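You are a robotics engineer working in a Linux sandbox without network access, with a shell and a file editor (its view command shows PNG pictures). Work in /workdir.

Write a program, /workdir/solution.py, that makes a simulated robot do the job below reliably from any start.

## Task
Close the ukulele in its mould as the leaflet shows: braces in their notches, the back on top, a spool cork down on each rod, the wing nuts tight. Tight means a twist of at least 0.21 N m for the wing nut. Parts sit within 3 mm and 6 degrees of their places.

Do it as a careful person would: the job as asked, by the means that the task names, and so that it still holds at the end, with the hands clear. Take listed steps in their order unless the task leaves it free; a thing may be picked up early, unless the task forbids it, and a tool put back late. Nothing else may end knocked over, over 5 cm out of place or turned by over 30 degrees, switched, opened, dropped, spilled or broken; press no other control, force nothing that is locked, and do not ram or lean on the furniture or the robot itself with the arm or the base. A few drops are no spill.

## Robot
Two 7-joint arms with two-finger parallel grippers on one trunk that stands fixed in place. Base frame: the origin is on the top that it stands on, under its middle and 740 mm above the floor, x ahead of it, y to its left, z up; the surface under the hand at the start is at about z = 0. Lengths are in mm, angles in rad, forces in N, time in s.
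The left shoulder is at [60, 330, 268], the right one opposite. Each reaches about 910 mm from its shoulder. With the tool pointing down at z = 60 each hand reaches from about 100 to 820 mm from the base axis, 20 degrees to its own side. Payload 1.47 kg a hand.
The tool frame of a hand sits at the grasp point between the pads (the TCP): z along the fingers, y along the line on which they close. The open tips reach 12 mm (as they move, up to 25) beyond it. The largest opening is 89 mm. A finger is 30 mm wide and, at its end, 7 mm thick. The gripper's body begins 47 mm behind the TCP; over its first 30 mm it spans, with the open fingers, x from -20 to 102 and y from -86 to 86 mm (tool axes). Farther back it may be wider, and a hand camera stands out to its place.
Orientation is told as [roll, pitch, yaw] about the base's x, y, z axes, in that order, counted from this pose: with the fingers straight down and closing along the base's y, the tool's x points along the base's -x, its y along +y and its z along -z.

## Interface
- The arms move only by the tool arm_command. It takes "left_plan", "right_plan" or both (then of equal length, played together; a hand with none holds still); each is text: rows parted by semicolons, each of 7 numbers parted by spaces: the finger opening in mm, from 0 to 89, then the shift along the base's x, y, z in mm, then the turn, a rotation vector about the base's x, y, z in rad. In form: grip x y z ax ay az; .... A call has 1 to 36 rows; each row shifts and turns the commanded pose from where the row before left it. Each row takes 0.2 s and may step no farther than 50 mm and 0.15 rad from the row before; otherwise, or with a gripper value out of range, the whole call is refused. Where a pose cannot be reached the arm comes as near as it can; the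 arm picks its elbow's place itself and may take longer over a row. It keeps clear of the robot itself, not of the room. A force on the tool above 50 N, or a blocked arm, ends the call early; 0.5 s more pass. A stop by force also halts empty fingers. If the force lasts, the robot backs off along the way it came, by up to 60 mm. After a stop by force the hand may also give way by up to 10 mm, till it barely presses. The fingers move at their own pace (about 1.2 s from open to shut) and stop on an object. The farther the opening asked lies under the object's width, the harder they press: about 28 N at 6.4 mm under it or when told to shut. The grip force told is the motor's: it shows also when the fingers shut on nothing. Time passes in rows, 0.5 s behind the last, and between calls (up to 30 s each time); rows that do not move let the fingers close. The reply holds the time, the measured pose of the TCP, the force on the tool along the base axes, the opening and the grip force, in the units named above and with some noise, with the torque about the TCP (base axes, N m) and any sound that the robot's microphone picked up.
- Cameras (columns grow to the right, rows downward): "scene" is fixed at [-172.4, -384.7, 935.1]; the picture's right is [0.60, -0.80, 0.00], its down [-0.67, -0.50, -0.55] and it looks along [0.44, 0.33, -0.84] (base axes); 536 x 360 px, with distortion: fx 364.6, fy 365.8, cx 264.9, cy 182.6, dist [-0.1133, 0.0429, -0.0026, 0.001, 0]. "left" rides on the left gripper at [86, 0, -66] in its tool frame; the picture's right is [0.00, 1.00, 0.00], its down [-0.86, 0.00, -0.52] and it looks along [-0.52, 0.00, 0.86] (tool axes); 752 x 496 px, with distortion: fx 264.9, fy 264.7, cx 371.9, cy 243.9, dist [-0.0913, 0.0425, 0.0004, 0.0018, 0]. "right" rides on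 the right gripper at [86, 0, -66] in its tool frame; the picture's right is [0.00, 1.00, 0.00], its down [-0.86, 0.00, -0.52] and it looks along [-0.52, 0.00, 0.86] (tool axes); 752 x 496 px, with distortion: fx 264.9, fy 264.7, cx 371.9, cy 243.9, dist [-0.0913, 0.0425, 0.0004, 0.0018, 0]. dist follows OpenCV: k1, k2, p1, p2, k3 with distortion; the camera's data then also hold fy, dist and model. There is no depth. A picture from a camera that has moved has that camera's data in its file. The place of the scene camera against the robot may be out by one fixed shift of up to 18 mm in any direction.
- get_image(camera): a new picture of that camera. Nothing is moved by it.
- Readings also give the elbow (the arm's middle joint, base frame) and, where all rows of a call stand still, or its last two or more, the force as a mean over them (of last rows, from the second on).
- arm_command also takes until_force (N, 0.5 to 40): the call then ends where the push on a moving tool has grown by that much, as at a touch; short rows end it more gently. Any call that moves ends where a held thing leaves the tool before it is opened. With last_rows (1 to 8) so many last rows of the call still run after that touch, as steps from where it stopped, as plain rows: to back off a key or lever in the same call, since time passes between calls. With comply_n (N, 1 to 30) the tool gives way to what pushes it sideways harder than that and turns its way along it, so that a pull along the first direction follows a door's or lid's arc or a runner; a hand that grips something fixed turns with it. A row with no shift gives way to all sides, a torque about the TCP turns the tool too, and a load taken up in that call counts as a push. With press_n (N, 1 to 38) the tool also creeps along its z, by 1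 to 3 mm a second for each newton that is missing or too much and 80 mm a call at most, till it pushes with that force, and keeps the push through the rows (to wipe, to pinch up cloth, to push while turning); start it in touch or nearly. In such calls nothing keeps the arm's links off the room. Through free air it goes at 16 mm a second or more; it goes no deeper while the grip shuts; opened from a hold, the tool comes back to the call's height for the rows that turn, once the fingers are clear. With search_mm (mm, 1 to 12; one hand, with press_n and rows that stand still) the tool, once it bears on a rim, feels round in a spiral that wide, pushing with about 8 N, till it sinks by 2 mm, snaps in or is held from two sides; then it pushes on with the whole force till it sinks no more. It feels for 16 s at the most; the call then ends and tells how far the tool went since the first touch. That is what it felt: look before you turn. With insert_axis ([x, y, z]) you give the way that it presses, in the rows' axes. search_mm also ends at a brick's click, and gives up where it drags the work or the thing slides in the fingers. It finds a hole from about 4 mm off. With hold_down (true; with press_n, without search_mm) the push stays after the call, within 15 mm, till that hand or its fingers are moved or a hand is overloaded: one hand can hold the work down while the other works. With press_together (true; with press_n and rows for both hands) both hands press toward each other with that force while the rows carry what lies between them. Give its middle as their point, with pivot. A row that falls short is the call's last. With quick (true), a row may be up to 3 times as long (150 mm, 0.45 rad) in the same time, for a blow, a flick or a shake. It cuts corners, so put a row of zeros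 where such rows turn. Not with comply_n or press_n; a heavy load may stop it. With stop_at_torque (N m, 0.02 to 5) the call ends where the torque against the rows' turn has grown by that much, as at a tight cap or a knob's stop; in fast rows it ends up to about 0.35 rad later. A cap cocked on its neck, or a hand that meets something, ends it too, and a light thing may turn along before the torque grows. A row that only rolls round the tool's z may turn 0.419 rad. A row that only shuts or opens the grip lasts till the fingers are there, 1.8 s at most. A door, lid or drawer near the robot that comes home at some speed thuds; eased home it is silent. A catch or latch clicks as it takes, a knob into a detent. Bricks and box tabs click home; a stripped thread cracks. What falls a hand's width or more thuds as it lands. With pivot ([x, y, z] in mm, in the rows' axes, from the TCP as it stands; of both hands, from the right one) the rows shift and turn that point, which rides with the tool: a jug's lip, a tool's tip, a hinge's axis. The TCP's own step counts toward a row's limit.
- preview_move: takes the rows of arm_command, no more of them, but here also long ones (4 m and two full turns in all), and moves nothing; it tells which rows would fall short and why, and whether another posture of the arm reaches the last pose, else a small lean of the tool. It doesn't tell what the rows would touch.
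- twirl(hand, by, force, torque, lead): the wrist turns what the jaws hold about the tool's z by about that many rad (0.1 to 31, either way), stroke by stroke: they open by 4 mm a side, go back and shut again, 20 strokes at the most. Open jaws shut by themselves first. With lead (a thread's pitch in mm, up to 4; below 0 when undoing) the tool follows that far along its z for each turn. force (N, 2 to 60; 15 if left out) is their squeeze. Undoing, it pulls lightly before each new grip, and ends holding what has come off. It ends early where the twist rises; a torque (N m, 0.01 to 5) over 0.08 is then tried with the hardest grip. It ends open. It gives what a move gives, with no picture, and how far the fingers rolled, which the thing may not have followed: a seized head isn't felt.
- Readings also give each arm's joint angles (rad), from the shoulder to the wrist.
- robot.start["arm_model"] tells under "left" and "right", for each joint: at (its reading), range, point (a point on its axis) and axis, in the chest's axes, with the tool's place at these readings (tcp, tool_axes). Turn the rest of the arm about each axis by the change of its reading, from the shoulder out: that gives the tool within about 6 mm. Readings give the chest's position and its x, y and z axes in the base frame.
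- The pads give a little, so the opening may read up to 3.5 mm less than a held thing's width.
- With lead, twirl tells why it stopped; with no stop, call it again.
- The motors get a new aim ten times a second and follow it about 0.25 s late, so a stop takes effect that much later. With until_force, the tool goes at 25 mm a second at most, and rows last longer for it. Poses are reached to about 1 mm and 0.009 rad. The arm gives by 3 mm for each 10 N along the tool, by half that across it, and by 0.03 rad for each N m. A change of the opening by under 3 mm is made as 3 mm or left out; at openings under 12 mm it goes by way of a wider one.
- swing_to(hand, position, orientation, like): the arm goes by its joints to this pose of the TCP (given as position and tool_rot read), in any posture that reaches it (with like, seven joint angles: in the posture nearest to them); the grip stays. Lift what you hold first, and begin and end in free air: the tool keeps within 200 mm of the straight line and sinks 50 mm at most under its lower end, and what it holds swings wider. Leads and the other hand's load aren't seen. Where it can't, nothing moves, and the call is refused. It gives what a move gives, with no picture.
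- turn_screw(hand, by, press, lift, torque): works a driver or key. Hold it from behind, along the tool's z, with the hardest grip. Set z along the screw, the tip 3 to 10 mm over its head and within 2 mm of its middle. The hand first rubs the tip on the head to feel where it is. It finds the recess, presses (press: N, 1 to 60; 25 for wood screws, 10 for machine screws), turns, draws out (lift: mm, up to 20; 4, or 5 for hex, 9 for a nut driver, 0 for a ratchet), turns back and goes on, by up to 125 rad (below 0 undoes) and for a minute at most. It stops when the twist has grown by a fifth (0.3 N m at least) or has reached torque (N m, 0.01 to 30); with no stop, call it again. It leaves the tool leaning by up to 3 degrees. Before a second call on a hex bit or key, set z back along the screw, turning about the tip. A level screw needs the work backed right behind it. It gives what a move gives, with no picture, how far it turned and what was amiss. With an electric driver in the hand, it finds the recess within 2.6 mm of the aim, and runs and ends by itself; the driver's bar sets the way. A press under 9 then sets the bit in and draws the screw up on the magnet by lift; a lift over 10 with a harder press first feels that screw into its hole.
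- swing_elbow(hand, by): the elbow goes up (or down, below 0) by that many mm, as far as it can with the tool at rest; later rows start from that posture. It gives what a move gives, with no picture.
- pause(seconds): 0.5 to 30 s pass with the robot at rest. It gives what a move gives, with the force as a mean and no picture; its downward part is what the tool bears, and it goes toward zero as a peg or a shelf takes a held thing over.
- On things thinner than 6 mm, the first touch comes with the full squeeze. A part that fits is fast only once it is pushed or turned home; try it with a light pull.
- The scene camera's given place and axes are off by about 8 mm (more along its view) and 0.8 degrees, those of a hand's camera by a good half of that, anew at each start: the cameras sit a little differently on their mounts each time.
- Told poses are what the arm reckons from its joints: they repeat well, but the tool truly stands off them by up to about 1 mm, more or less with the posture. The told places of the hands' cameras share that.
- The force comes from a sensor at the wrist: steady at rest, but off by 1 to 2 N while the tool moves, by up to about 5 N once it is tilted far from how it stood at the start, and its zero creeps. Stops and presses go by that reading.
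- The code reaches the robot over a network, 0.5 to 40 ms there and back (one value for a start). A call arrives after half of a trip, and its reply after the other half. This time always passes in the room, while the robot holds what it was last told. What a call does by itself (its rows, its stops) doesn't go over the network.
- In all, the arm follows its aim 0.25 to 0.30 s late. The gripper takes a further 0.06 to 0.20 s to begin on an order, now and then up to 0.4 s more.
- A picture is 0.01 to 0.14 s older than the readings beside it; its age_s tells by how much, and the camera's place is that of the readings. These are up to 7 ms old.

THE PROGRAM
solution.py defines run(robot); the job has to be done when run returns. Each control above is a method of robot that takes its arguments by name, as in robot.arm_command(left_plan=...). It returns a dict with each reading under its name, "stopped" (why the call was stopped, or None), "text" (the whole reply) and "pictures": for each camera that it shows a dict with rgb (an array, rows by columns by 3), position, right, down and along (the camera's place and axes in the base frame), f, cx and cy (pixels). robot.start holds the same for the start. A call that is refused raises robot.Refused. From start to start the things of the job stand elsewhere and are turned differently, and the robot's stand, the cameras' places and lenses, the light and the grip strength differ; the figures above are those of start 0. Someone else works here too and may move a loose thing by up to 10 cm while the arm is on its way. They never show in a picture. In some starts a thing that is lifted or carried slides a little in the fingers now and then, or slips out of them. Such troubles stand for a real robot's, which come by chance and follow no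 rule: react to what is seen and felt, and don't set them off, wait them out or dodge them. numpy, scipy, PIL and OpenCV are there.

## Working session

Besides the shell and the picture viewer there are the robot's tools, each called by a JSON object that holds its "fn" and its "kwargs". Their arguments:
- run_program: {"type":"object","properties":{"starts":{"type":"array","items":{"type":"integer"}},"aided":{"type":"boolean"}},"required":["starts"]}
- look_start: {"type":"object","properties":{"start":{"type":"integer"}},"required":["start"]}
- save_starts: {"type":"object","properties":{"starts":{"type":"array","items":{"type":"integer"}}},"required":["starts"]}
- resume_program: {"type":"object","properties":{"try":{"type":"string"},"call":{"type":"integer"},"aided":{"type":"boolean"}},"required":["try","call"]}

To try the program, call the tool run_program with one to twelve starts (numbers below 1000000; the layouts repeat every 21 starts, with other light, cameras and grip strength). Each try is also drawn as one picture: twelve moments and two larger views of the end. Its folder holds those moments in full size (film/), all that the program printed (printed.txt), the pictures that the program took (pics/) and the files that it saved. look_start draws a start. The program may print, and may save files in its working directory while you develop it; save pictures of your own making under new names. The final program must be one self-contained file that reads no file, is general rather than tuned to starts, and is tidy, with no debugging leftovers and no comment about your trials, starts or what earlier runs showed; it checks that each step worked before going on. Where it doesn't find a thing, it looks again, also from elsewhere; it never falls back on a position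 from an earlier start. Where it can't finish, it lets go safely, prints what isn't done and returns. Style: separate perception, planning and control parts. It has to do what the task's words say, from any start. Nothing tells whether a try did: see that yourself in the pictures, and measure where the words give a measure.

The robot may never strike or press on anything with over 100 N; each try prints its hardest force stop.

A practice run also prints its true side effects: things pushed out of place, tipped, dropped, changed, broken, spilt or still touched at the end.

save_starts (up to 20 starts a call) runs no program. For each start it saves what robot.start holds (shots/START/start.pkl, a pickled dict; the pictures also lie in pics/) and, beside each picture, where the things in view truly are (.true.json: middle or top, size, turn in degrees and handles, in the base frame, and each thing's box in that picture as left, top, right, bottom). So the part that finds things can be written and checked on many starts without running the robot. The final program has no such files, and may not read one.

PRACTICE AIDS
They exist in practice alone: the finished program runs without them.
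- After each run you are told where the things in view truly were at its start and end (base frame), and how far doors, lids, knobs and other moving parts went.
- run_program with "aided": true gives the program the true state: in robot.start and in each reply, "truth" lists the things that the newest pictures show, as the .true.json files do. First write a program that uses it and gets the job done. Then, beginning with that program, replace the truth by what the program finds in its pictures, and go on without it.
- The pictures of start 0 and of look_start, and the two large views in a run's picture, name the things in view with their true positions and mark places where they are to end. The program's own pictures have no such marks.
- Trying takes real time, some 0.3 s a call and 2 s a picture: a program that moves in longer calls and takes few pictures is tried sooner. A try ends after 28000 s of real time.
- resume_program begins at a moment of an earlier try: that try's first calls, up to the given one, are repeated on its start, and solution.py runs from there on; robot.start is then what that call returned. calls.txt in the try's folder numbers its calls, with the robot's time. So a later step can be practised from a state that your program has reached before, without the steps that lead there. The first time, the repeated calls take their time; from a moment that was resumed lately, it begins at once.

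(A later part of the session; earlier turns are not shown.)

```bash
cd /workdir && cat src/66_moves.py src/70_hand.py
```

```text
# ======================================================================================
# Planning: moves of parts
# ======================================================================================

@dataclass(eq=False)
class Reach:
    """A pose of an arm's tool, the shift from there to where it comes in, and its posture at that point."""
    arm: Arm
    pose: np.ndarray
    approach: np.ndarray
    joints: np.ndarray
    cost: float


@dataclass(eq=False)
class Delivery:
    """Where a held part goes: into a seat, down on the bench as the part `laid`, or to the other hand's move."""
    reach: Reach
    cost: float
    seat: Seat = None
    laid: Part = None
    passed: 'Move' = None


@dataclass(eq=False)
class Move:
    """Taking a part and delivering it."""
    part: Part
    grasp: Grasp
    reach: Reach
    delivery: Delivery
    cost: float


def cheapest(options, work_out, patience, most=200):
    """Works out options, each with its least cost, from the cheapest on, till some have worked."""
    found = []
    for least, option in sorted(options, key=lambda option: option[0])[:most]:
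        if not np.isfinite(least) or len(found) >= patience or any(least > result.cost for result in found):
            break
        result = work_out(least, option)
        if result is not None:
            found.append(result)
    return min(found, key=lambda result: result.cost, default=None)


class Planner:
    """Chooses the hand, the grasp and the postures that bring a part toward one of the open seats."""

    RELAY_COST = 3.0

    def __init__(self, movers, mould, floor, seats, on_mat, shunned):
        self.movers, self.mould, self.floor, self.seats, self.shunned = movers, mould, floor, seats, shunned
        self.space = movers[0].space
        self.fixed = np.unique(np.vstack([mover.others for mover in movers]), axis=0)
        self.depots = self.open_spots(on_mat)
        for name in ('into_seat', 'onto_bench', 'to_other_hand', 'from_depot'):
            setattr(self, name, functools.cache(getattr(self, name)))

    def open_spots(self, on_mat):
        """Frames on the mat, well apart, with much room round them, and a cost for each."""
        spots = around(place(self.mould), 450, 10).at(0).reshape(-1, 3)
        spots = spots[on_mat(spots) & (spots[:, 0] > 60)]
        room, high_room = self.space.clearance(spots + Z), self.space.clearance(spots + 60 * Z)
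        from_robot = np.min([norm(spots[:, :2] - foot[:2]) - radius for foot, radius in
                             [(CAMERA_POST[0], 130)] + [(mover.arm.points[0], 260) for mover in self.movers]], 0)
        costs = (np.maximum(55 - room, 0) / 25 + np.maximum(120 - high_room, 0) / 60 + np.maximum(-from_robot, 0) / 40
                 + norm(spots - place(self.mould)) / 1000)
        kept = []
        for i in np.argsort(np.where(room > 32, costs, np.inf))[:1500]:
            if room[i] > 32 and len(kept) < 24 and all(norm(spots[i] - spots[j]) > 40 for j in kept):
                kept.append(i)
        return [(costs[i], pose(spots[i]) @ turn(Z, yaw)) for i in kept for yaw in np.radians(range(0, 360, 30))]

    def tightness(self, poses, opening, blades=True):
        """A cost for little room round the tool at each pose; infinite where there is none."""
        balls, gap = tool_balls(opening), self.movers[0].tool_gap
        body = balls[balls[:, 3] > BLADE]
        middles = body[:, :3] @ transposed(poses[:, :3, :3]) + poses[:, None, :3, 3]
        body = np.minimum(gap(poses, body), ball_gaps(middles, body[:, 3], self.fixed[:, :3], self.fixed[:, 3]) - 6)
        tips = gap(poses, balls[balls[:, 3] <= BLADE]) if blades else 5
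        cost = np.interp(body, (-2, 6, 25), (5, 1.5, 0)) + np.interp(tips, (0.3, 1.5, 4), (2, 0.7, 0))
        return np.where((body > -2) & (tips > 0.3), cost, np.inf)

    def reach(self, mover, T, balls, cost, roll=0.0):
        """The best way for an arm to come straight down to a pose, or None."""
        hovers = np.array([90, 130, 180, 240, 300])
        gaps = np.minimum(mover.tool_gap(np.array([shift(z=z) @ T for z in hovers]), balls), 26)
        for hover in sorted({hovers[gaps.argmax()], hovers[0]}, reverse=True):
            path = [shift(z=z) @ T for z in np.linspace(hover, 0, 2 + hover // 60)]
            postures, costs = mover.postures(path, balls[:len(OPEN_TOOL)], roll)
            if len(costs):
                costs = costs + 0.05 * mover.travel(mover.joints, postures) + (26 - gaps[hovers == hover][0]) / 10
                costs = costs + sum(2 for tried in self.shunned if tried.arm is mover.arm and is_like(tried.pose, T, 25, 0.25))
                return Reach(mover.arm, T, hover * Z, postures[costs.argmin()], cost + costs.min())
        return None

    def into_seat(self, mover, kind, grasp):
        """The best seat for a part in that grasp. Over a nut's seat the tool needs room to turn."""
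        rolls = np.linspace(0, NUT_ROLL, 9) if kind is NUT else np.zeros(1)
        options = []
        for seat in self.seats:
            for yaw in seat.yaws if seat.kind is kind else ():
                T = self.mould @ seat.pose @ turn(Z, yaw) @ grasp.tool
                poses = np.array([shift(z=-12 * (kind is NUT)) @ T @ turn(Z, roll) for roll in rolls])
                cost = self.tightness(poses, (BY_THE_HUB if kind is NUT else grasp).opening, blades=kind is not NUT).max()
                options.append((cost + np.maximum(norm(place(T) - mover.arm.points[0]) - 450, 0) / 300, (seat, T)))

        def work_out(cost, option):
            reach = self.reach(mover, option[1], laden_balls(kind, grasp, grasp.width), cost, rolls[-1])
            return reach and Delivery(reach, reach.cost, seat=option[0])

        return cheapest(options, work_out, 8)

    def from_depot(self, kind, rest, index, relays):
        return self.move(Part(kind, self.depots[index][1] @ kind.rests[rest], rest), relays, patience=2)

    def onto_bench(self, mover, kind, rest, grasp, relays):
        """The best open spot to put a part down on, from which it can go on with so many more relays."""
        touching = kind.rests[rest]
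        if grasp.use == 'stand':
            rest, rim = 0, kind.shape.solids[0][:, 1].max()
            touching = shift(0, -rim) @ turn(X, math.pi / 2 - STAND_UP) @ shift(0, rim) @ kind.rests[0]
        outline = part_balls(Part(kind, kind.rests[rest]))[:, :3] * (1, 1, 0)
        costs, frames = (np.array(column) for column in zip(*self.depots))
        room = self.space.clearance(outline @ transposed(frames[:, :3, :3]) + frames[:, None, :3, 3]).min(1)
        poses = frames @ touching @ grasp.tool
        wrist = norm((poses[:, :3, 3] - 200 * poses[:, :3, 2] - mover.arm.points[0])[:, :2])
        costs = (costs + np.where(room > 15, np.maximum(35 - room, 0) / 20, np.inf) + abs(wrist - 380) / 250
                 + self.tightness(poses, grasp.opening))

        def work_out(cost, index):
            reach = self.reach(mover, poses[index], laden_balls(kind, grasp, grasp.width), cost)
            onward = reach and self.from_depot(kind, rest, index, relays)
            return onward and Delivery(reach, reach.cost / 2 + onward.cost + self.RELAY_COST, laid=onward.part)

        return cheapest(zip(costs, range(len(costs))), work_out, 3, 60)

    def to_other_hand(self, mover, kind, grasp):
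        """Where both hands can meet, each leaning away from the other, to pass a brace on."""
        other = self.movers[mover is self.movers[0]]
        balls, options = laden_balls(kind, grasp, grasp.width), []
        for spot, yaw, taken in itertools.product(corners((220, 300, 380), range(-160, 161, 80), (140, 210, 290)),
                                                  (0, math.pi), receiving_grasps(kind, grasp)):
            for roll in np.radians((45, 135, 225, 315)):
                T = pose(spot) @ turn(Z, yaw) @ turn(X, roll)
                ways = [(T @ g.tool)[:3, 2] * (1, np.sign(m.arm.points[0, 1]), 1) for g, m in ((grasp, mover), (taken, other))]
                if np.max(ways, 0)[1:].max() < 0:
                    cost = spot[2] / 200 + abs(spot[1]) / 200 + np.maximum(60 - self.space.clearance(spot * (1, 1, 0)), 0) / 60
                    options.append((cost, (T, taken)))

        def work_out(cost, option):
            T, taken = option
            if min(mover.tool_gap(T @ grasp.tool, balls), mover.tool_gap(T @ taken.tool, OPEN_TOOL)) < 30:
                return None
            postures, costs = mover.postures([T @ grasp.tool], balls, margin=25)
            if not len(costs):
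                return None
            offer = Reach(mover.arm, T @ grasp.tool, np.zeros(3), postures[0], cost + costs[0])
            beside = Mover(other.arm, other.joints, self.space, mover.arm.all_balls(offer.joints, tool_balls(grasp.width)))
            postures, costs = beside.postures([T @ taken.tool @ shift(z=-z) for z in (80, 40, 0)],
                                              tool_balls(taken.opening), margin=4)
            onward = len(costs) and self.onto_bench(other, kind, 0, taken, 0)
            if not onward:
                return None
            reach = Reach(other.arm, T @ taken.tool, -80 * (T @ taken.tool)[:3, 2], postures[0], costs[0])
            passed = Move(Part(kind, T), taken, reach, onward, reach.cost + onward.cost)
            return Delivery(offer, offer.cost + passed.cost, passed=passed)

        return cheapest(options, work_out, 3)

    def deliver(self, mover, part, grasp, relays):
        """The best delivery for a part in a grasp; with relays it is put down so many times on its way."""
        if not relays:
            return self.into_seat(mover, part.kind, grasp)
        if relays == 1 and grasp.use == 'pass':
            return self.to_other_hand(mover, part.kind, grasp)
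        return self.onto_bench(mover, part.kind, part.rest, grasp, relays - 1)

    def move(self, part, relays, patience=5):
        """The best move for a part, with so many relays, or None."""
        uses = ({'seat'} if not relays else {'stand', 'pass'} if relays == 1 and part.rest else {'seat', 'carry', 'pass'})
        grasps = [grasp for grasp in grasps_of(part.kind, part.rest) if grasp.use in uses]
        if relays and part.kind in BRACES:
            grasps += cramped_grasps(part, self.floor)
        yaws = np.radians(range(0, 360, 15)) if part.kind is SPOOL and not part.rest else [0]
        options = []
        for (opening, cramped), group in itertools.groupby(sorted(grasps, key=lambda g: (g.opening, g.cramped)),
                                                           key=lambda g: (g.opening, g.cramped)):
            group = list(itertools.product(group, yaws))
            poses = np.array([part.pose @ turn(Z, yaw) @ grasp.tool for grasp, yaw in group])
            costs = self.tightness(shift(z=8 * cramped) @ poses, opening, blades=not cramped)
            options += [(grasp.cost + cost, (mover, grasp, T))
                        for (grasp, _), T, cost in zip(group, poses, costs) for mover in self.movers
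                        if norm(place(T) - 200 * T[:3, 2] - mover.arm.points[0]) < 760]

        def work_out(cost, option):
            mover, grasp, T = option
            reach = self.reach(mover, T, laden_balls(part.kind, grasp, grasp.opening), cost)
            delivery = reach and self.deliver(mover, part, grasp, relays)
            return delivery and Move(part, grasp, reach, delivery, reach.cost + delivery.cost)

        return cheapest(options, work_out, 2 if relays else patience)

    def best_move(self, parts):
        """The cheapest move for any of the parts, or None. More relays are tried only if that is dear."""
        best = None
        for relays in range(3):
            for part in parts:
                if best is None or best.cost > 2.5 + (self.RELAY_COST + 2) * relays:
                    move = self.move(part, relays)
                    if move is not None and (best is None or move.cost < best.cost):
                        best = move
        return best


# ======================================================================================
# Control: one hand
# ======================================================================================

class Trouble(Exception):
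    """A step went otherwise than planned."""


class Refusal(Trouble):
    """The robot would not do what it was told, and nothing moved."""


class Hand:
    """One arm with its gripper and its camera. A held part has its pose in the tool frame."""

    def __init__(self, robot, name, readings):
        self.robot, self.name, self.readings = robot, name, readings
        chest = pose(readings['chest position'], np.array(readings['chest axes']).T)
        self.arm = Arm(readings['arm_model'][name], chest, mirrored=name == 'left')
        self.camera = Camera()
        self.told_aim = self.told_pose
        self.grip = FULLY_OPEN
        self.held = self.grasp = None

    def reading(self, name):
        return np.array(self.readings[f'{self.name}_{name}'])

    @property
    def told_pose(self):
        roll, pitch, yaw = self.reading('tool_rot')
        return tool_pose(self.reading('position'), yaw, pitch, roll)

    @property
    def pose(self):
        return self.camera.frame @ self.told_pose

    @property
    def aim(self):
        """The pose that the arm was last told to take; the next rows count from there."""
        return self.camera.frame @ self.told_aim

    @property
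    def joints(self):
        return self.reading('joint angles')

    @property
    def opening(self):
        return float(self.reading('opening'))

    @property
    def tool_balls(self):
        return np.vstack([tool_balls(self.opening)] + ([part_balls(self.held)] if self.held else []))

    @property
    def balls(self):
        return self.arm.all_balls(self.joints, self.tool_balls)

    def call(self, control, **arguments):
        """Runs one of the robot's controls; gives why it was stopped, or None."""
        try:
            self.readings.update(getattr(self.robot, control)(**arguments))
        except self.robot.Refused as refusal:
            raise Refusal(f'{control} was refused: {refusal}') from refusal
        return self.readings['stopped']

    def check_hold(self):
        if self.held and self.opening < 1.5:
            raise Trouble(f'the {self.held.kind.name} has slipped out')

    def play(self, rows, **options):
        """Plays rows, each a shift and a rotation vector; gives why that was stopped, or None."""
        plan = '; '.join(' '.join(f'{value:.5f}' for value in (self.grip, *row)) for row in rows)
        stopped = self.call('arm_command', **{self.name + '_plan': plan}, **options)
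        path, reached = [self.told_aim], self.told_pose
        for step in map(twist, np.repeat(rows, 20, 0) / 20):
            path.append(pose(place(path[-1]) + place(step), step[:3, :3] @ path[-1][:3, :3]))
        if stopped and 'until_force' in options:
            self.told_aim = min(path, key=lambda T: norm(place(T) - place(reached)))
        else:
            self.told_aim = reached if stopped or 'press_n' in options else path[-1]
        if not is_like(self.told_aim, reached, 8, 0.1):
            self.told_aim = reached
        self.check_hold()
        return stopped

        if opening != self.grip:
            self.grip = opening
            self.play(np.zeros((1, 6)))

    def glide(self, *targets, step=30.0, turn_step=0.12, **options):
        """Moves along straight lines, so many mm and rad a row; gives why it was stopped, or None."""
        rows = []
        for start, target in zip((self.aim,) + targets, targets):
            offset, rotation = difference(start, target)
            count = min(36 // len(targets), 1 + int(max(norm(offset) / step, norm(rotation) / turn_step)))
            rows += [np.r_[offset, rotation] / count] * count
        return self.play(rows, **options)

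    def move_to(self, target, step=30.0):
        """Glides to a pose that has to be reached."""
        stopped = self.glide(target, step=step)
        if stopped or not is_like(self.pose, target, 4, 0.05):
            raise Trouble(f'the {self.name} hand fell short: {stopped}')

    def rise(self, height, step=30.0):
        self.move_to(shift(z=height) @ self.aim, step)

    def feel_down(self, *targets, step, force):
        """Lowers the tool until it touches; gives how far above the last target it came to rest."""
        self.glide(*targets, step=step, until_force=force)
        return place(self.pose)[2] - place(targets[-1])[2]

    def mean(self, name, count=1):
        """A reading at rest, as the mean of several."""
        values = []
        for _ in range(count):
            self.play(np.zeros((1, 6)))
            values.append(self.reading(name))
        return np.mean(values, 0)

    def swing(self, joints):
        T = self.arm.forward(joints)
        angles = Rotation.from_matrix((T @ POINTING_DOWN)[:3, :3]).as_euler('xyz')
        stopped = self.call('swing_to', hand=self.name, position=place(T).tolist(), orientation=angles.tolist(),
                            like=joints.tolist())
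        self.told_aim = T if is_like(T, self.told_pose, 3, 0.03) and not stopped else self.told_pose
        self.check_hold()
        if stopped:
            raise Trouble(f'the {self.name} arm was stopped: {stopped}')

    def picture(self, other_balls):
        data = self.robot.get_image(camera=self.name)['pictures'][self.name]
        own_balls = self.balls[:len(ARM_BALLS)][self.arm.ball_links < 5]
        return Picture(data, self.camera, self.told_pose, self.opening, np.vstack([CAMERA_POST, own_balls, other_balls]))
```

```bash
cd /workdir && cat src/75_rig.py
```

```text
# ======================================================================================
# Control: both arms, and looking around
# ======================================================================================

class Rig:
    """Moves the two arms over the bench and keeps what their cameras have found."""

    def __init__(self, robot):
        readings = dict(robot.start)
        self.hands = [Hand(robot, name, readings) for name in ('right', 'left')]
        self.rng = np.random.default_rng(0)
        self.start_balls = np.vstack([hand.balls for hand in self.hands])
        self.bench = self.blank_bench()
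        self.mould = None
        self.parts = []
        self.lost = []
        self.surveys = 0
        self.space = None
        self.update_space()

    def blank_bench(self):
        return Bench([hand.arm.points[0] for hand in self.hands], self.start_balls)

    def update_space(self):
        self.space = Space(self.bench.grid, self.bench.heights(self.mould, self.parts))

    def other(self, hand):
        return self.hands[hand is self.hands[0]]

    def hand_of(self, reach):
        return self.hands[reach.arm is self.hands[1].arm]

    def mover(self, hand):
        return Mover(hand.arm, hand.joints, self.space, self.other(hand).balls)

    def lone_mover(self, hand):
        """A mover that counts on the other arm to make way."""
        return Mover(hand.arm, hand.joints, self.space, self.other(hand).balls[:len(ARM_BALLS)][:FIXED_BALLS])

    def swing(self, hand, joints):
        """Swings an arm along a free route; tells whether there was one."""
        for attempt in range(3):
            route = self.mover(hand).route(hand.joints, joints, hand.tool_balls, self.rng, direct=not attempt)
            if route is None:
                return False
            try:
                for q in route:
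                    hand.swing(q)
                return True
            except Refusal:
                continue
        return False

    def make_way(self, hand, balls, wanted):
        """Draws an arm in, so that it keeps the wanted gap to some balls if it can."""
        def gap(q):
            own = hand.arm.all_balls(q, hand.tool_balls)[FIXED_BALLS:]
            return min(wanted, ball_gaps(own[:, :3], own[:, 3], balls[:, :3], balls[:, 3]))

        present = gap(hand.joints)
        if present >= wanted:
            return
        mover = self.mover(hand)
        options = [q for q in waiting_postures(mover) if mover.gap(q, hand.tool_balls) > 35 and gap(q) > present + 5]
        options.sort(key=lambda q: abs(q[0]) / 2 + mover.travel(hand.joints, q) / 4 - gap(q) / 20)
        for q in options[:4]:
            if self.swing(hand, q):
                return

    def go(self, hand, joints, approach=np.zeros(3)):
        """Brings an arm into a posture; the other arm makes way for it and for its approach from there."""
        balls = hand.arm.all_balls(joints, hand.tool_balls)[FIXED_BALLS:]
        needed = [balls, balls - (*approach, 0)]
        self.make_way(self.other(hand), np.vstack(needed), 70)
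        if self.swing(hand, joints):
            return
        on_the_way = [hand.arm.all_balls(q, hand.tool_balls) for q in np.linspace(hand.joints, joints, 6)]
        self.make_way(self.other(hand), np.vstack(needed + on_the_way), 200)
        if not self.swing(hand, joints):
            raise Trouble(f'no way for the {hand.name} arm')

    def back_out(self, hand):
        """Lifts a hand that is down among the things."""
        mover = self.mover(hand)
        for height in range(0, 200, 15):
            if mover.tool_gap(shift(z=height) @ hand.pose, hand.tool_balls) > 25 and place(hand.pose)[2] + height > 100:
                break
        if height:
            hand.glide(shift(z=height) @ hand.pose, step=10, until_force=15)

    def look(self, hand):
        return hand.picture(self.other(hand).balls)

    def view(self, hands, target, eye, yaw):
        """Pictures a target from about the given eye, with the first hand that suits; None if none can."""
        best = None
        for rank, hand in enumerate(hands):
            mover, balls = self.lone_mover(hand), hand.tool_balls
            for cost, T in sorted(views_of(target, eye, yaw), key=lambda view: view[0]):
                if best and best[0] < cost + rank + 0.5:
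                    break
                if mover.tool_gap(T, balls) > 30:
                    postures, costs = mover.postures([T], balls, margin=25)
                    costs = costs + cost + rank + 0.15 * mover.travel(hand.joints, postures)
                    if len(costs) and (not best or costs.min() < best[0]):
                        best = costs.min(), hand, postures[costs.argmin()]
        if not best:
            return None
        _, hand, joints = best
        try:
            self.go(hand, joints)
        except Trouble:
            return None
        return self.look(hand)

    def chart(self, picture, pictures):
        if picture is not None:
            pictures.append(picture)
            self.bench.carve(picture)
            self.update_space()

    def find_the_mould(self):
        """First pictures from high up, along the bench until one shows the mould."""
        pictures = []
        for hand in self.hands:
            hand.rise(max(0, TALLEST + 70 - place(hand.pose)[2]))
        for turn_of, y in enumerate((-130, 150, -400, 450, 100, 650)):
            hand = self.hands[turn_of % 2]
            picture = self.view([hand], (300, y, 0), (300, y, 450), 0)
            if picture is not None and not hand.camera.mat_colour.any():
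                learn_mat_colour(hand.camera, [picture])
            self.chart(picture, pictures)
            self.mould = find_mould(pictures[-2:]) if turn_of else None
            if self.mould is not None:
                return pictures
        raise Trouble('the mould is not to be seen')

    def nearer_first(self, target):
        return self.hands[::1 if target[1] < 40 else -1]

    def survey(self):
        """Pictures of the bench all round the mould."""
        pictures = []
        for target, eye, yaw in survey_plan(self.mould, self.surveys):
            self.chart(self.view(self.nearer_first(target), target, eye, yaw), pictures)
        self.surveys += 1
        return pictures

    def calibrate(self, pictures):
        """Looks at the mould from all sides to learn how each camera sits, then draws the map anew."""
        reckoned = {}
        for hand in self.hands[::-1]:
            for yaw in np.radians((90, 0, -90, 180)):
                self.chart(self.view([hand], place(self.mould), place(self.mould) + (-30, 0, 300), yaw), pictures)
            own = [picture for picture in pictures if picture.camera is hand.camera]
            learn_mat_colour(hand.camera, own)
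            reckoned[hand] = calibrate(hand.camera, own, self.mould)
        nearest = reckoned[min(self.hands, key=lambda hand: norm(hand.arm.points[0] - place(self.mould)))]
        self.mould = shift(z=-place(nearest)[2]) @ nearest
        for hand in self.hands:
            hand.camera.frame = shift(*place(self.mould) - place(reckoned[hand]))
        self.bench = self.blank_bench()
        for picture in pictures:
            self.bench.carve(picture)

    def on_mat(self, points):
        return within(self.bench.mat_outline()[:, :2], points[:, :2])

    @property
    def floor(self):
        return Floor([(part.points, 4) for part in self.parts if part.kind is BRACE_REST]
                     + [(carry(self.mould, BOARD), BOARD_TOP)])

    def take_stock(self, kind, pictures, grid):
        """Adds the parts of a kind that the pictures show on the mat and that are still missing."""
        mat = self.bench.mask(self.bench.mat_outline())

        def allowed(point):
            off_board = (abs(carry(inverse(self.mould), point)[:2]) > BOARD[-1, :2] - 2).any()
            return off_board and mat[self.bench.grid.cell(point)]

        before = len(self.parts)
        for part in find_parts(kind, pictures, grid, self.floor, allowed):
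            known = [other for other in self.parts if other.kind is part.kind]
            if len(known) < part.kind.count and not any(overlaps(other, part) for other in self.parts):
                self.parts.append(part)
                self.bench.take_out(part, pictures)
        self.update_space()
        return len(self.parts) > before

    def add(self, part):
        self.parts.append(part)
        self.update_space()

    def remove(self, part):
        self.parts.remove(part)
        self.update_space()

    def sight(self, part, pictures):
        """Moves a known part to where new pictures show it; tells whether the last one still has it there."""
        pictures = [picture for picture in pictures if shows_enough(picture, part)]
        if not pictures:
            return True
        seen = refine(replace(part), pictures, self.floor)
        if seen.belief > 0.35 and agreement(part.kind.shape, pictures[-1], seen.pose) > 0.3:
            part.pose, part.belief = seen.pose, seen.belief
            self.update_space()
            return True
        self.remove(part)
        self.lost.append((part.kind, place(part.spot)))
        return False

    def look_for(self, kind, near=None):
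        """Looks for a missing part: round where it was last, if that is known, else all over the bench."""
        if near is None:
            if not self.take_stock(kind, self.survey(), self.work_area):
                raise Trouble(f'no {kind.name} that can be taken is to be seen')
            return
        pictures = []
        for count, aside in enumerate(circle(60, 320, 5)[::2]):
            self.chart(self.view(self.nearer_first(near), near, near + aside, 1.5 * count), pictures)
            if count and pictures and self.take_stock(kind, pictures, around(near, 280, 2)):
                return

    @property
    def work_area(self):
        y = place(self.mould)[1]
        return Grid((-60, y - 520), (760, y + 480), 2)

    def explore(self):
        pictures = self.find_the_mould()
        pictures += self.survey()
        self.calibrate(pictures)
        for kind in (BRACE_REST, BRACES[0], BACK, SPOOL, NUT):
            self.take_stock(kind, pictures, self.work_area)
```

```bash
cd /workdir && cat src/77_handling.py src/80_job.py; cat dev/x4.py dev/mk.sh dev/rec.py
```

```text
# ======================================================================================
# Control: taking parts and putting them down
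# ======================================================================================

def close_on(hand, part, grasp):
    """Shuts the fingers on a part; they centre it and square it to the pads."""
    planned = inverse(grasp.tool)
    x, _, z = place(inverse(hand.pose) @ part.pose) - place(planned)
    hand.set_grip(0)
    turns_in_the_grip = part.kind is NUT and part.rest and grasp.use == 'carry'
    if not (10 if turns_in_the_grip else max(grasp.width - 2.5, 1.5)) < hand.opening < grasp.width + 2:
        hand.set_grip(max(grasp.opening, round(hand.opening + 6)))
        raise Trouble(f'the fingers missed the {part.kind.name}')
    hand.held, hand.grasp = Part(part.kind, shift(x, 0, z) @ planned, part.rest), grasp


def let_go(hand):
    hand.held = None
    hand.set_grip(max(hand.grasp.opening, round(hand.opening + 9)))


def look_at_held(rig, hand):
    """Learns from a picture how the part sits in the fingers; these hide a nut."""
    picture = rig.look(hand)
    if hand.held.kind is not NUT:
        seen = in_fingers(hand.held, picture)
        if seen.belief > 0.55:
            hand.held = seen


def pick(rig, hand, move):
    """Takes a part after a look from above and one from close by; not if it lies otherwise than planned."""
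    part, grasp, reach = move.part, move.grasp, move.reach
    on_part, pictures = inverse(part.pose) @ reach.pose, []
    hand.set_grip(grasp.opening)
    rig.go(hand, reach.joints, reach.approach)
    for last in (False, True):
        pictures.append(rig.look(hand))
        if not rig.sight(part, pictures) or not is_like(part.pose @ on_part, reach.pose, 4, 0.15):
            return False
        target = part.pose @ on_part
        if not last:
            hand.move_to(shift(z=42) @ target)
    short = hand.feel_down(shift(z=24) @ target, target, step=2.5 if grasp.cramped else 5, force=4)
    if short > 4:
        raise Trouble(f'something is in the way at the {part.kind.name}')
    if hand.readings['stopped']:
        hand.rise(0.3 + max(0, finger_reach(grasp.width) - finger_reach(grasp.opening)))
    close_on(hand, part, grasp)
    rig.remove(part)
    hand.move_to(shift(*reach.approach) @ hand.aim)
    look_at_held(rig, hand)
    return True


def tool_for(hand, goal, height):
    """The tool's pose that has the held part so far above its goal."""
    return shift(z=height) @ goal @ inverse(hand.held.pose)


def lay(rig, hand, delivery):
    """Puts the held part down on the bench."""
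    reach = delivery.reach
    rig.go(hand, reach.joints, reach.approach)
    hand.move_to(shift(z=30) @ reach.pose)
    hand.feel_down(shift(z=12) @ reach.pose, shift(z=-6) @ reach.pose, step=2.5, force=2.5)
    let_go(hand)
    rig.add(replace(delivery.laid))
    hand.move_to(shift(*reach.approach) @ reach.pose)


def pass_on(rig, hand, delivery):
    """Holds a part out to the other hand, which takes it."""
    move, other = delivery.passed, rig.other(hand)
    other.set_grip(move.grasp.opening)
    rig.go(hand, delivery.reach.joints)
    look_at_held(rig, hand)
    hand.move_to(tool_for(hand, move.part.pose, 0))
    if not rig.swing(other, move.reach.joints):
        raise Trouble(f'no way for the {other.name} arm')
    hand.check_hold()
    offered = replace(hand.held, pose=hand.pose @ hand.held.pose, rest=move.part.rest)
    rig.look(other)
    target = offered.pose @ move.grasp.tool
    try:
        if other.glide(target @ shift(z=-30), target, step=5, until_force=5):
            raise Trouble('the hands are in the way of each other')
        close_on(other, offered, move.grasp)
    except Trouble:
        other.glide(target @ shift(z=-80))
        raise
    let_go(hand)
    hand.move_to(hand.aim @ shift(z=-80))


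def come_over_seat(rig, hand, delivery):
    """Brings the held part over its seat; gives the pose that it is to have there."""
    reach, seat = delivery.reach, delivery.seat
    goal = reach.pose @ inverse(hand.grasp.tool)
    rig.go(hand, reach.joints, reach.approach)
    hand.move_to(tool_for(hand, goal, seat.entry + 25))
    look_at_held(rig, hand)
    return goal


def lower_onto(hand, goal, entry, force):
    """Lowers the held part toward its goal until it touches; gives how far above the goal that is."""
    return hand.feel_down(tool_for(hand, goal, entry + 3), tool_for(hand, goal, -4), step=2.5, force=force) - 4


def asides_for(kind):
    """The small shifts to try in turn when a part meets an edge. The pads leave a brace unsure along its length."""
    if kind in BRACES:
        return np.array([(0, 0, 0), (0.9, 0, 0), (-0.9, 0, 0), (1.8, 0, 0), (-1.8, 0, 0), (0, 0.8, 0), (0, -0.8, 0),
                         (2.7, 0, 0), (-2.7, 0, 0)])
    return np.vstack([np.zeros(3), circle(1.2, count=3 if kind is SPOOL else 6)])


def insert(rig, hand, delivery):
    """Lowers the held part into its seat; where it meets an edge, it feels for the way in."""
    seat, goal = delivery.seat, come_over_seat(rig, hand, delivery)
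    for aside in asides_for(seat.kind):
        aim = goal @ shift(*aside)
        high = lower_onto(hand, aim, seat.entry, 3.5)
        if seat.kind is SPOOL and abs(high - seat.entry) < 6:
            hand.play(np.zeros((3, 6)), press_n=9, search_mm=5, insert_axis=[0, 0, -1])
            high = place(hand.pose @ hand.held.pose)[2] - place(goal)[2]
        elif 1.5 < high < seat.entry - 6:
            high = hand.feel_down(tool_for(hand, aim, -4), step=1.5, force=7) - 4
        if abs(high) < 2.5:
            break
        hand.move_to(tool_for(hand, aim, max(seat.entry, high) + 4))
    else:
        raise Trouble(f'the {seat.kind.name} does not go into its place')
    let_go(hand)
    seat.part, seat.done = Part(seat.kind, goal), True
    rig.add(seat.part)
    hand.move_to(shift(*delivery.reach.approach) @ delivery.reach.pose)
    rig.look(hand)


# ======================================================================================
# Control: the wing nuts
# ======================================================================================

THREAD_PITCH = 1.0
TIGHT = 0.38  # N m, well over the least twist that counts
NUT_STIFFNESS = 0.9  # N m for each rad that a nut turns after it has met its spool


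def screw_rows(angle):
    """Rows that turn the tool clockwise, as seen from above, and follow the thread."""
    count = 1 + int(abs(angle) / 0.4)
    return np.tile((0, 0, -THREAD_PITCH * angle / (2 * math.pi), 0, 0, -angle), (count, 1)) / count


def thread_holds(hand):
    """Pulls lightly at a nut: the hand does not rise if the thread has taken it."""
    start, height = hand.aim, place(hand.pose)[2]
    hand.glide(shift(z=height + 3 - place(start)[2]) @ start)
    risen = place(hand.pose)[2] - height
    hand.glide(shift(z=height - place(start)[2]) @ start)
    return risen < 1.2


def start_nut(rig, hand, delivery):
    """Sets the held nut on its rod and gives it half a turn, till the thread holds it."""
    goal = come_over_seat(rig, hand, delivery)
    for aside in (0, 1.5, -1.5):
        aim = goal @ shift(aside)
        high = lower_onto(hand, aim, 0, 3)
        if not -3 < high < 6:
            break
        hand.play(np.vstack([(0, 0, -0.8, 0, 0, 0), screw_rows(math.pi)]))
        if thread_holds(hand):
            hand.held = None
            delivery.seat.part = Part(NUT, shift(z=-6) @ goal)
            rig.add(delivery.seat.part)
            return
        hand.rise(6)
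        hand.play(screw_rows(-math.pi))
    raise Trouble('the wing nut does not take on its thread')


def tighten(hand, room, zero):
    """Turns a gripped nut on in small steps, by so many rad at most; tells whether it is tight."""
    while True:
        felt = hand.reading('ft_torque')[2] - zero
        if felt > TIGHT - 0.08:
            felt = hand.mean('ft_torque', 3)[2] - zero
        if felt > TIGHT or room < 0.03:
            return felt > TIGHT
        angle = min(room, np.clip((TIGHT + 0.02 - felt) / NUT_STIFFNESS, 0.04, 0.2))
        hand.play(screw_rows(angle))
        room -= angle


def run_down(hand, start):
    """Turns a started nut down by its hub, half a turn at a time from the tool's pose start on, till it is tight."""
    def turned():
        return NUT_ROLL / 2 - wrap(heading(hand.aim) - heading(start) + NUT_ROLL / 2)

    for _ in range(18):
        hand.set_grip(BY_THE_HUB.opening)
        back = np.r_[place(start) - place(hand.aim), 0, 0, min(turned(), math.pi)]
        hand.play(np.tile(back / 9, (9, 1)))
        zero = hand.reading('ft_torque')[2]
        hand.set_grip(0)
        if not 10 < hand.opening < 35:
            raise Trouble('the wing nut is not between the fingers')
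        before = hand.pose
        while turned() < math.pi - 0.02 and hand.play(screw_rows(math.pi - turned()), stop_at_torque=0.12):
            if tighten(hand, min(1.0, NUT_ROLL - turned()), zero):
                return
        if hand.pose[:3, 0] @ before[:3, 0] < -0.98:  # the nut's axis lies midway between the ends of a half turn
            start = shift(*((place(before) + place(hand.pose)) / 2 - place(start))[:2] / 2) @ start
    raise Trouble('the wing nut does not get tight')


def screw_on(rig, hand, delivery):
    """Screws the held nut onto its rod, or goes on with one that is there."""
    seat, reach = delivery.seat, delivery.reach
    if hand.held:
        start_nut(rig, hand, delivery)
    else:
        hand.set_grip(BY_THE_HUB.opening)
        rig.go(hand, reach.joints, reach.approach)
        hand.move_to(shift(z=25) @ reach.pose)
    start = pose(place(seat.part.pose @ BY_THE_HUB.tool), reach.pose[:3, :3])
    run_down(hand, start)
    seat.part.pose, seat.done = hand.pose @ inverse(BY_THE_HUB.tool), True
    rig.update_space()
    hand.set_grip(BY_THE_HUB.opening)
    hand.move_to(shift(*reach.approach) @ hand.aim)
    rig.look(hand)


# ======================================================================================
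# Control: the job
# ======================================================================================

class Job:
    """Fills the seats step by step. Each move is planned anew from what is known at that time."""

    PATIENCE = 20  # so many moves in a row that fill no seat end the job

    def __init__(self, robot):
        self.rig = Rig(robot)
        self.steps = seats_by_step()
        self.shunned = []

    def planner(self, seats):
        rig = self.rig
        return Planner([rig.lone_mover(hand) for hand in rig.hands], rig.mould, rig.floor, seats, rig.on_mat,
                       self.shunned)

    def loose_parts(self, seats):
        seated = [seat.part for step in self.steps for seat in step]
        return [part for part in self.rig.parts if part not in seated and any(seat.kind is part.kind for seat in seats)]

    def attempt(self, action, plan):
        """Carries out a move or a delivery; its pose is shunned from now on if that goes wrong."""
        try:
            return action(self.rig, self.rig.hand_of(plan.reach), plan)
        except Trouble:
            self.shunned.append(plan.reach)
            raise

    def deliver(self, delivery):
        if delivery.passed:
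            self.attempt(pass_on, delivery)
            self.deliver(delivery.passed.delivery)
        else:
            self.attempt(lay if delivery.laid else screw_on if delivery.seat.kind is NUT else insert, delivery)

    def advance(self, seats):
        """One move toward filling one of the seats."""
        started = [seat for seat in seats if seat.part]
        if started:
            planner = self.planner(started)
            deliveries = [planner.into_seat(mover, NUT, BY_THE_HUB) for mover in planner.movers]
            if not any(deliveries):
                raise Trouble('the wing nut is out of reach')
            self.deliver(min(filter(None, deliveries), key=lambda delivery: delivery.cost))
            return
        move = self.planner(seats).best_move(self.loose_parts(seats))
        if move is None:
            self.rig.look_for(seats[0].kind)
        elif self.attempt(pick, move):
            self.deliver(move.delivery)

    def put_away(self, hand):
        planner = self.planner([seat for step in self.steps for seat in step if not seat.done])
        mover = planner.movers[hand is self.rig.hands[1]]
        for relays in range(3):
            delivery = planner.onto_bench(mover, hand.held.kind, hand.held.rest, hand.grasp, relays)
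            if delivery:
                self.attempt(lay, delivery)
                return
        raise Trouble(f'there is no place to put the {hand.held.kind.name} down')

    def tidy_up(self):
        """Brings the hands into free air, and puts down what they still hold."""
        rig = self.rig
        for hand in rig.hands:
            if hand.held:
                hand.call('pause', seconds=1)
            if hand.held and hand.opening < 1.5:
                rig.lost.append((hand.held.kind, place(hand.pose) * (1, 1, 0)))
                hand.held = None
            if not hand.held and hand.grip == 0:
                hand.set_grip(BY_THE_HUB.opening)
            rig.back_out(hand)
        for hand in rig.hands:
            if hand.held:
                self.put_away(hand)

    def work(self):
        moves = 0
        for step in self.steps:
            while seats := [seat for seat in step if not seat.done]:
                if moves > self.PATIENCE:
                    raise Trouble(f'no {seats[0].kind.name} gets into its place')
                try:
                    self.tidy_up()
                    while self.rig.lost:
                        self.rig.look_for(*self.rig.lost.pop())
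                    self.advance(seats)
                except Trouble as trouble:
                    print(f'Trying again: {trouble}')
                moves = 0 if any(seat.done for seat in seats) else moves + 1

    def retire(self):
        self.tidy_up()
        over_mould = np.array([(*place(self.rig.mould)[:2], z, 160) for z in (100, 300)])
        for hand in self.rig.hands:
            self.rig.make_way(hand, over_mould, 30)


def run(robot):
    job = Job(robot)
    try:
        job.rig.explore()
        try:
            job.work()
        finally:
            job.retire()
    except Trouble as trouble:
        print(f'Giving up: {trouble}')
    left = [seat.kind.name for step in job.steps for seat in step if not seat.done]
    print('Not in place: ' + ', '.join(left) if left else 'The ukulele is closed and clamped.')
# ---- development hooks ----
import sys as _sys, zlib as _zl
_KINDS={k.name:k for k in BRACES+[BACK,SPOOL,NUT,BRACE_REST]}
def _pt(p): return p and (p.kind.name,p.pose.copy(),p.rest,float(p.belief))
def _snap(job):
    rig=job.rig; r=rig.hands[0].robot
    return dict(call=sum(l[0] not in('note','start') for l in r.log)+r.__dict__.get('base',0),mould=rig.mould,maps=_zl.compress(_pk.dumps((rig.bench.carved,rig.bench.mat_views>0))),parts=[_pt(p) for p in rig.parts],
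      seats=[[(s.part and rig.parts.index(s.part),s.done) for s in step] for step in job.steps],start=r.__dict__.get('first',r.log[0][2]),surveys=rig.surveys,
      hands={h.name:(h.camera.mount,h.camera.mat_colour,h.camera.frame,h.grip,h.told_aim,0) for h in rig.hands},readings={k:v for k,v in rig.hands[0].readings.items() if k not in('pictures','truth')})
def _restore(robot,s):
    robot.start=dict(s['start']); robot.first=s['start']; robot.base=s['call']; job=Job(robot); rig=job.rig
    rig.hands[0].readings.update(s['readings']); rig.mould=s['mould']; rig.surveys=s['surveys']
    c,m=_pk.loads(_zl.decompress(s['maps'])); rig.bench.carved,rig.bench.mat_views=c,m.astype(np.uint8)
    rig.parts=[Part(_KINDS[k],T,r,b) for k,T,r,b in s['parts']]
    for step,ii in zip(job.steps,s['seats']):
        for seat,(i,seat.done) in zip(step,ii): seat.part=None if i is None else rig.parts[i]
    for h in rig.hands: c=h.camera; c.mount,c.mat_colour,c.frame,h.grip,h.told_aim,_=s['hands'][h.name]
    rig.update_space(); return job
_look=Rig.look
def _look2(self,hand):
    f=_sys._getframe(1); f=f.f_back if f.f_code.co_name=='look_at_held' else f; L=f.f_locals
    hand.robot.note(tag=f.f_code.co_name,held=_pt(hand.held),part=_pt(L.get('part')) if isinstance(L.get('part'),Part) else None,goal=L.get('goal'),pose=hand.pose)
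    return _look(self,hand)
Rig.look=_look2
_adv=Job.advance
def _adv2(self,seats):
    self.rig.hands[0].robot.note(tag='snap',snap=_snap(self)); return _adv(self,seats)
Job.advance=_adv2
_pick=pick
def pick(rig,hand,move):
    d=move.delivery; what='%s%d %s %s c%.1f %s'%(move.part.kind.name,move.part.rest,place(move.part.pose)[:2].round().astype(int),hand.name[0],move.cost,'seat' if d.seat else 'pass' if d.passed else move.grasp.use)
    hand.robot.note(tag='move',what=what,grasp=move.grasp.tool,reach=move.reach.pose,to=d.reach.pose); return _pick(rig,hand,move)
_print=print
def print(*a):
    f=_sys._getframe(1); job=f.f_locals.get('self') or f.f_locals.get('job')
    if isinstance(job,Job):
        r=job.rig.hands[0]; r.robot.note(tag='print',text=' '.join(map(str,a))); a=('[%d]'%r.readings['time'],)+a
    _print(*a)
#!/bin/sh
# usage: mk.sh [extra.py]
cat src/*.py $1 dev/am2.py dev/rec.py > solution.py; python3 -m py_compile solution.py
# ---- development recorder (not part of the final program) ----
import pickle as _pk, time as _tm, traceback as _tb
class _Rec:
    def __init__(s, robot):
        s._r = robot; s.Refused = robot.Refused; s.start = dict(robot.start); s.log = []
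        if 'arm_model' not in s.start: s.start.update(_pk.loads(_AM))
        s.log.append(('start', {}, s._slim(s.start), _tm.time()))
    def _slim(s, r):
        r = dict(r)
        if r.get('pictures'): r['pictures'] = {k: {**{a: b for a, b in v.items() if a != 'rgb'}, 'sum': int(v['rgb'].sum())} for k, v in r['pictures'].items()}
        return r
    def __getattr__(s, name):
        def call(**kw):
            try: r = getattr(s._r, name)(**kw)
            except s.Refused as e:
                s.log.append((name, kw, {'refused': str(e)}, _tm.time())); raise
            s.log.append((name, kw, s._slim(r), _tm.time())); return r
        return call
    def note(s, **kw): s.log.append(('note', kw, {}, _tm.time()))
_run = run
def run(robot):
    rec = _Rec(robot)
    try: _run(rec)
    except Exception: print(_tb.format_exc())
    finally: _pk.dump(rec.log, open('log.pkl', 'wb')); print('real s', round(_tm.time() - rec.log[0][3]), 'cpu', round(_tm.process_time()))
```

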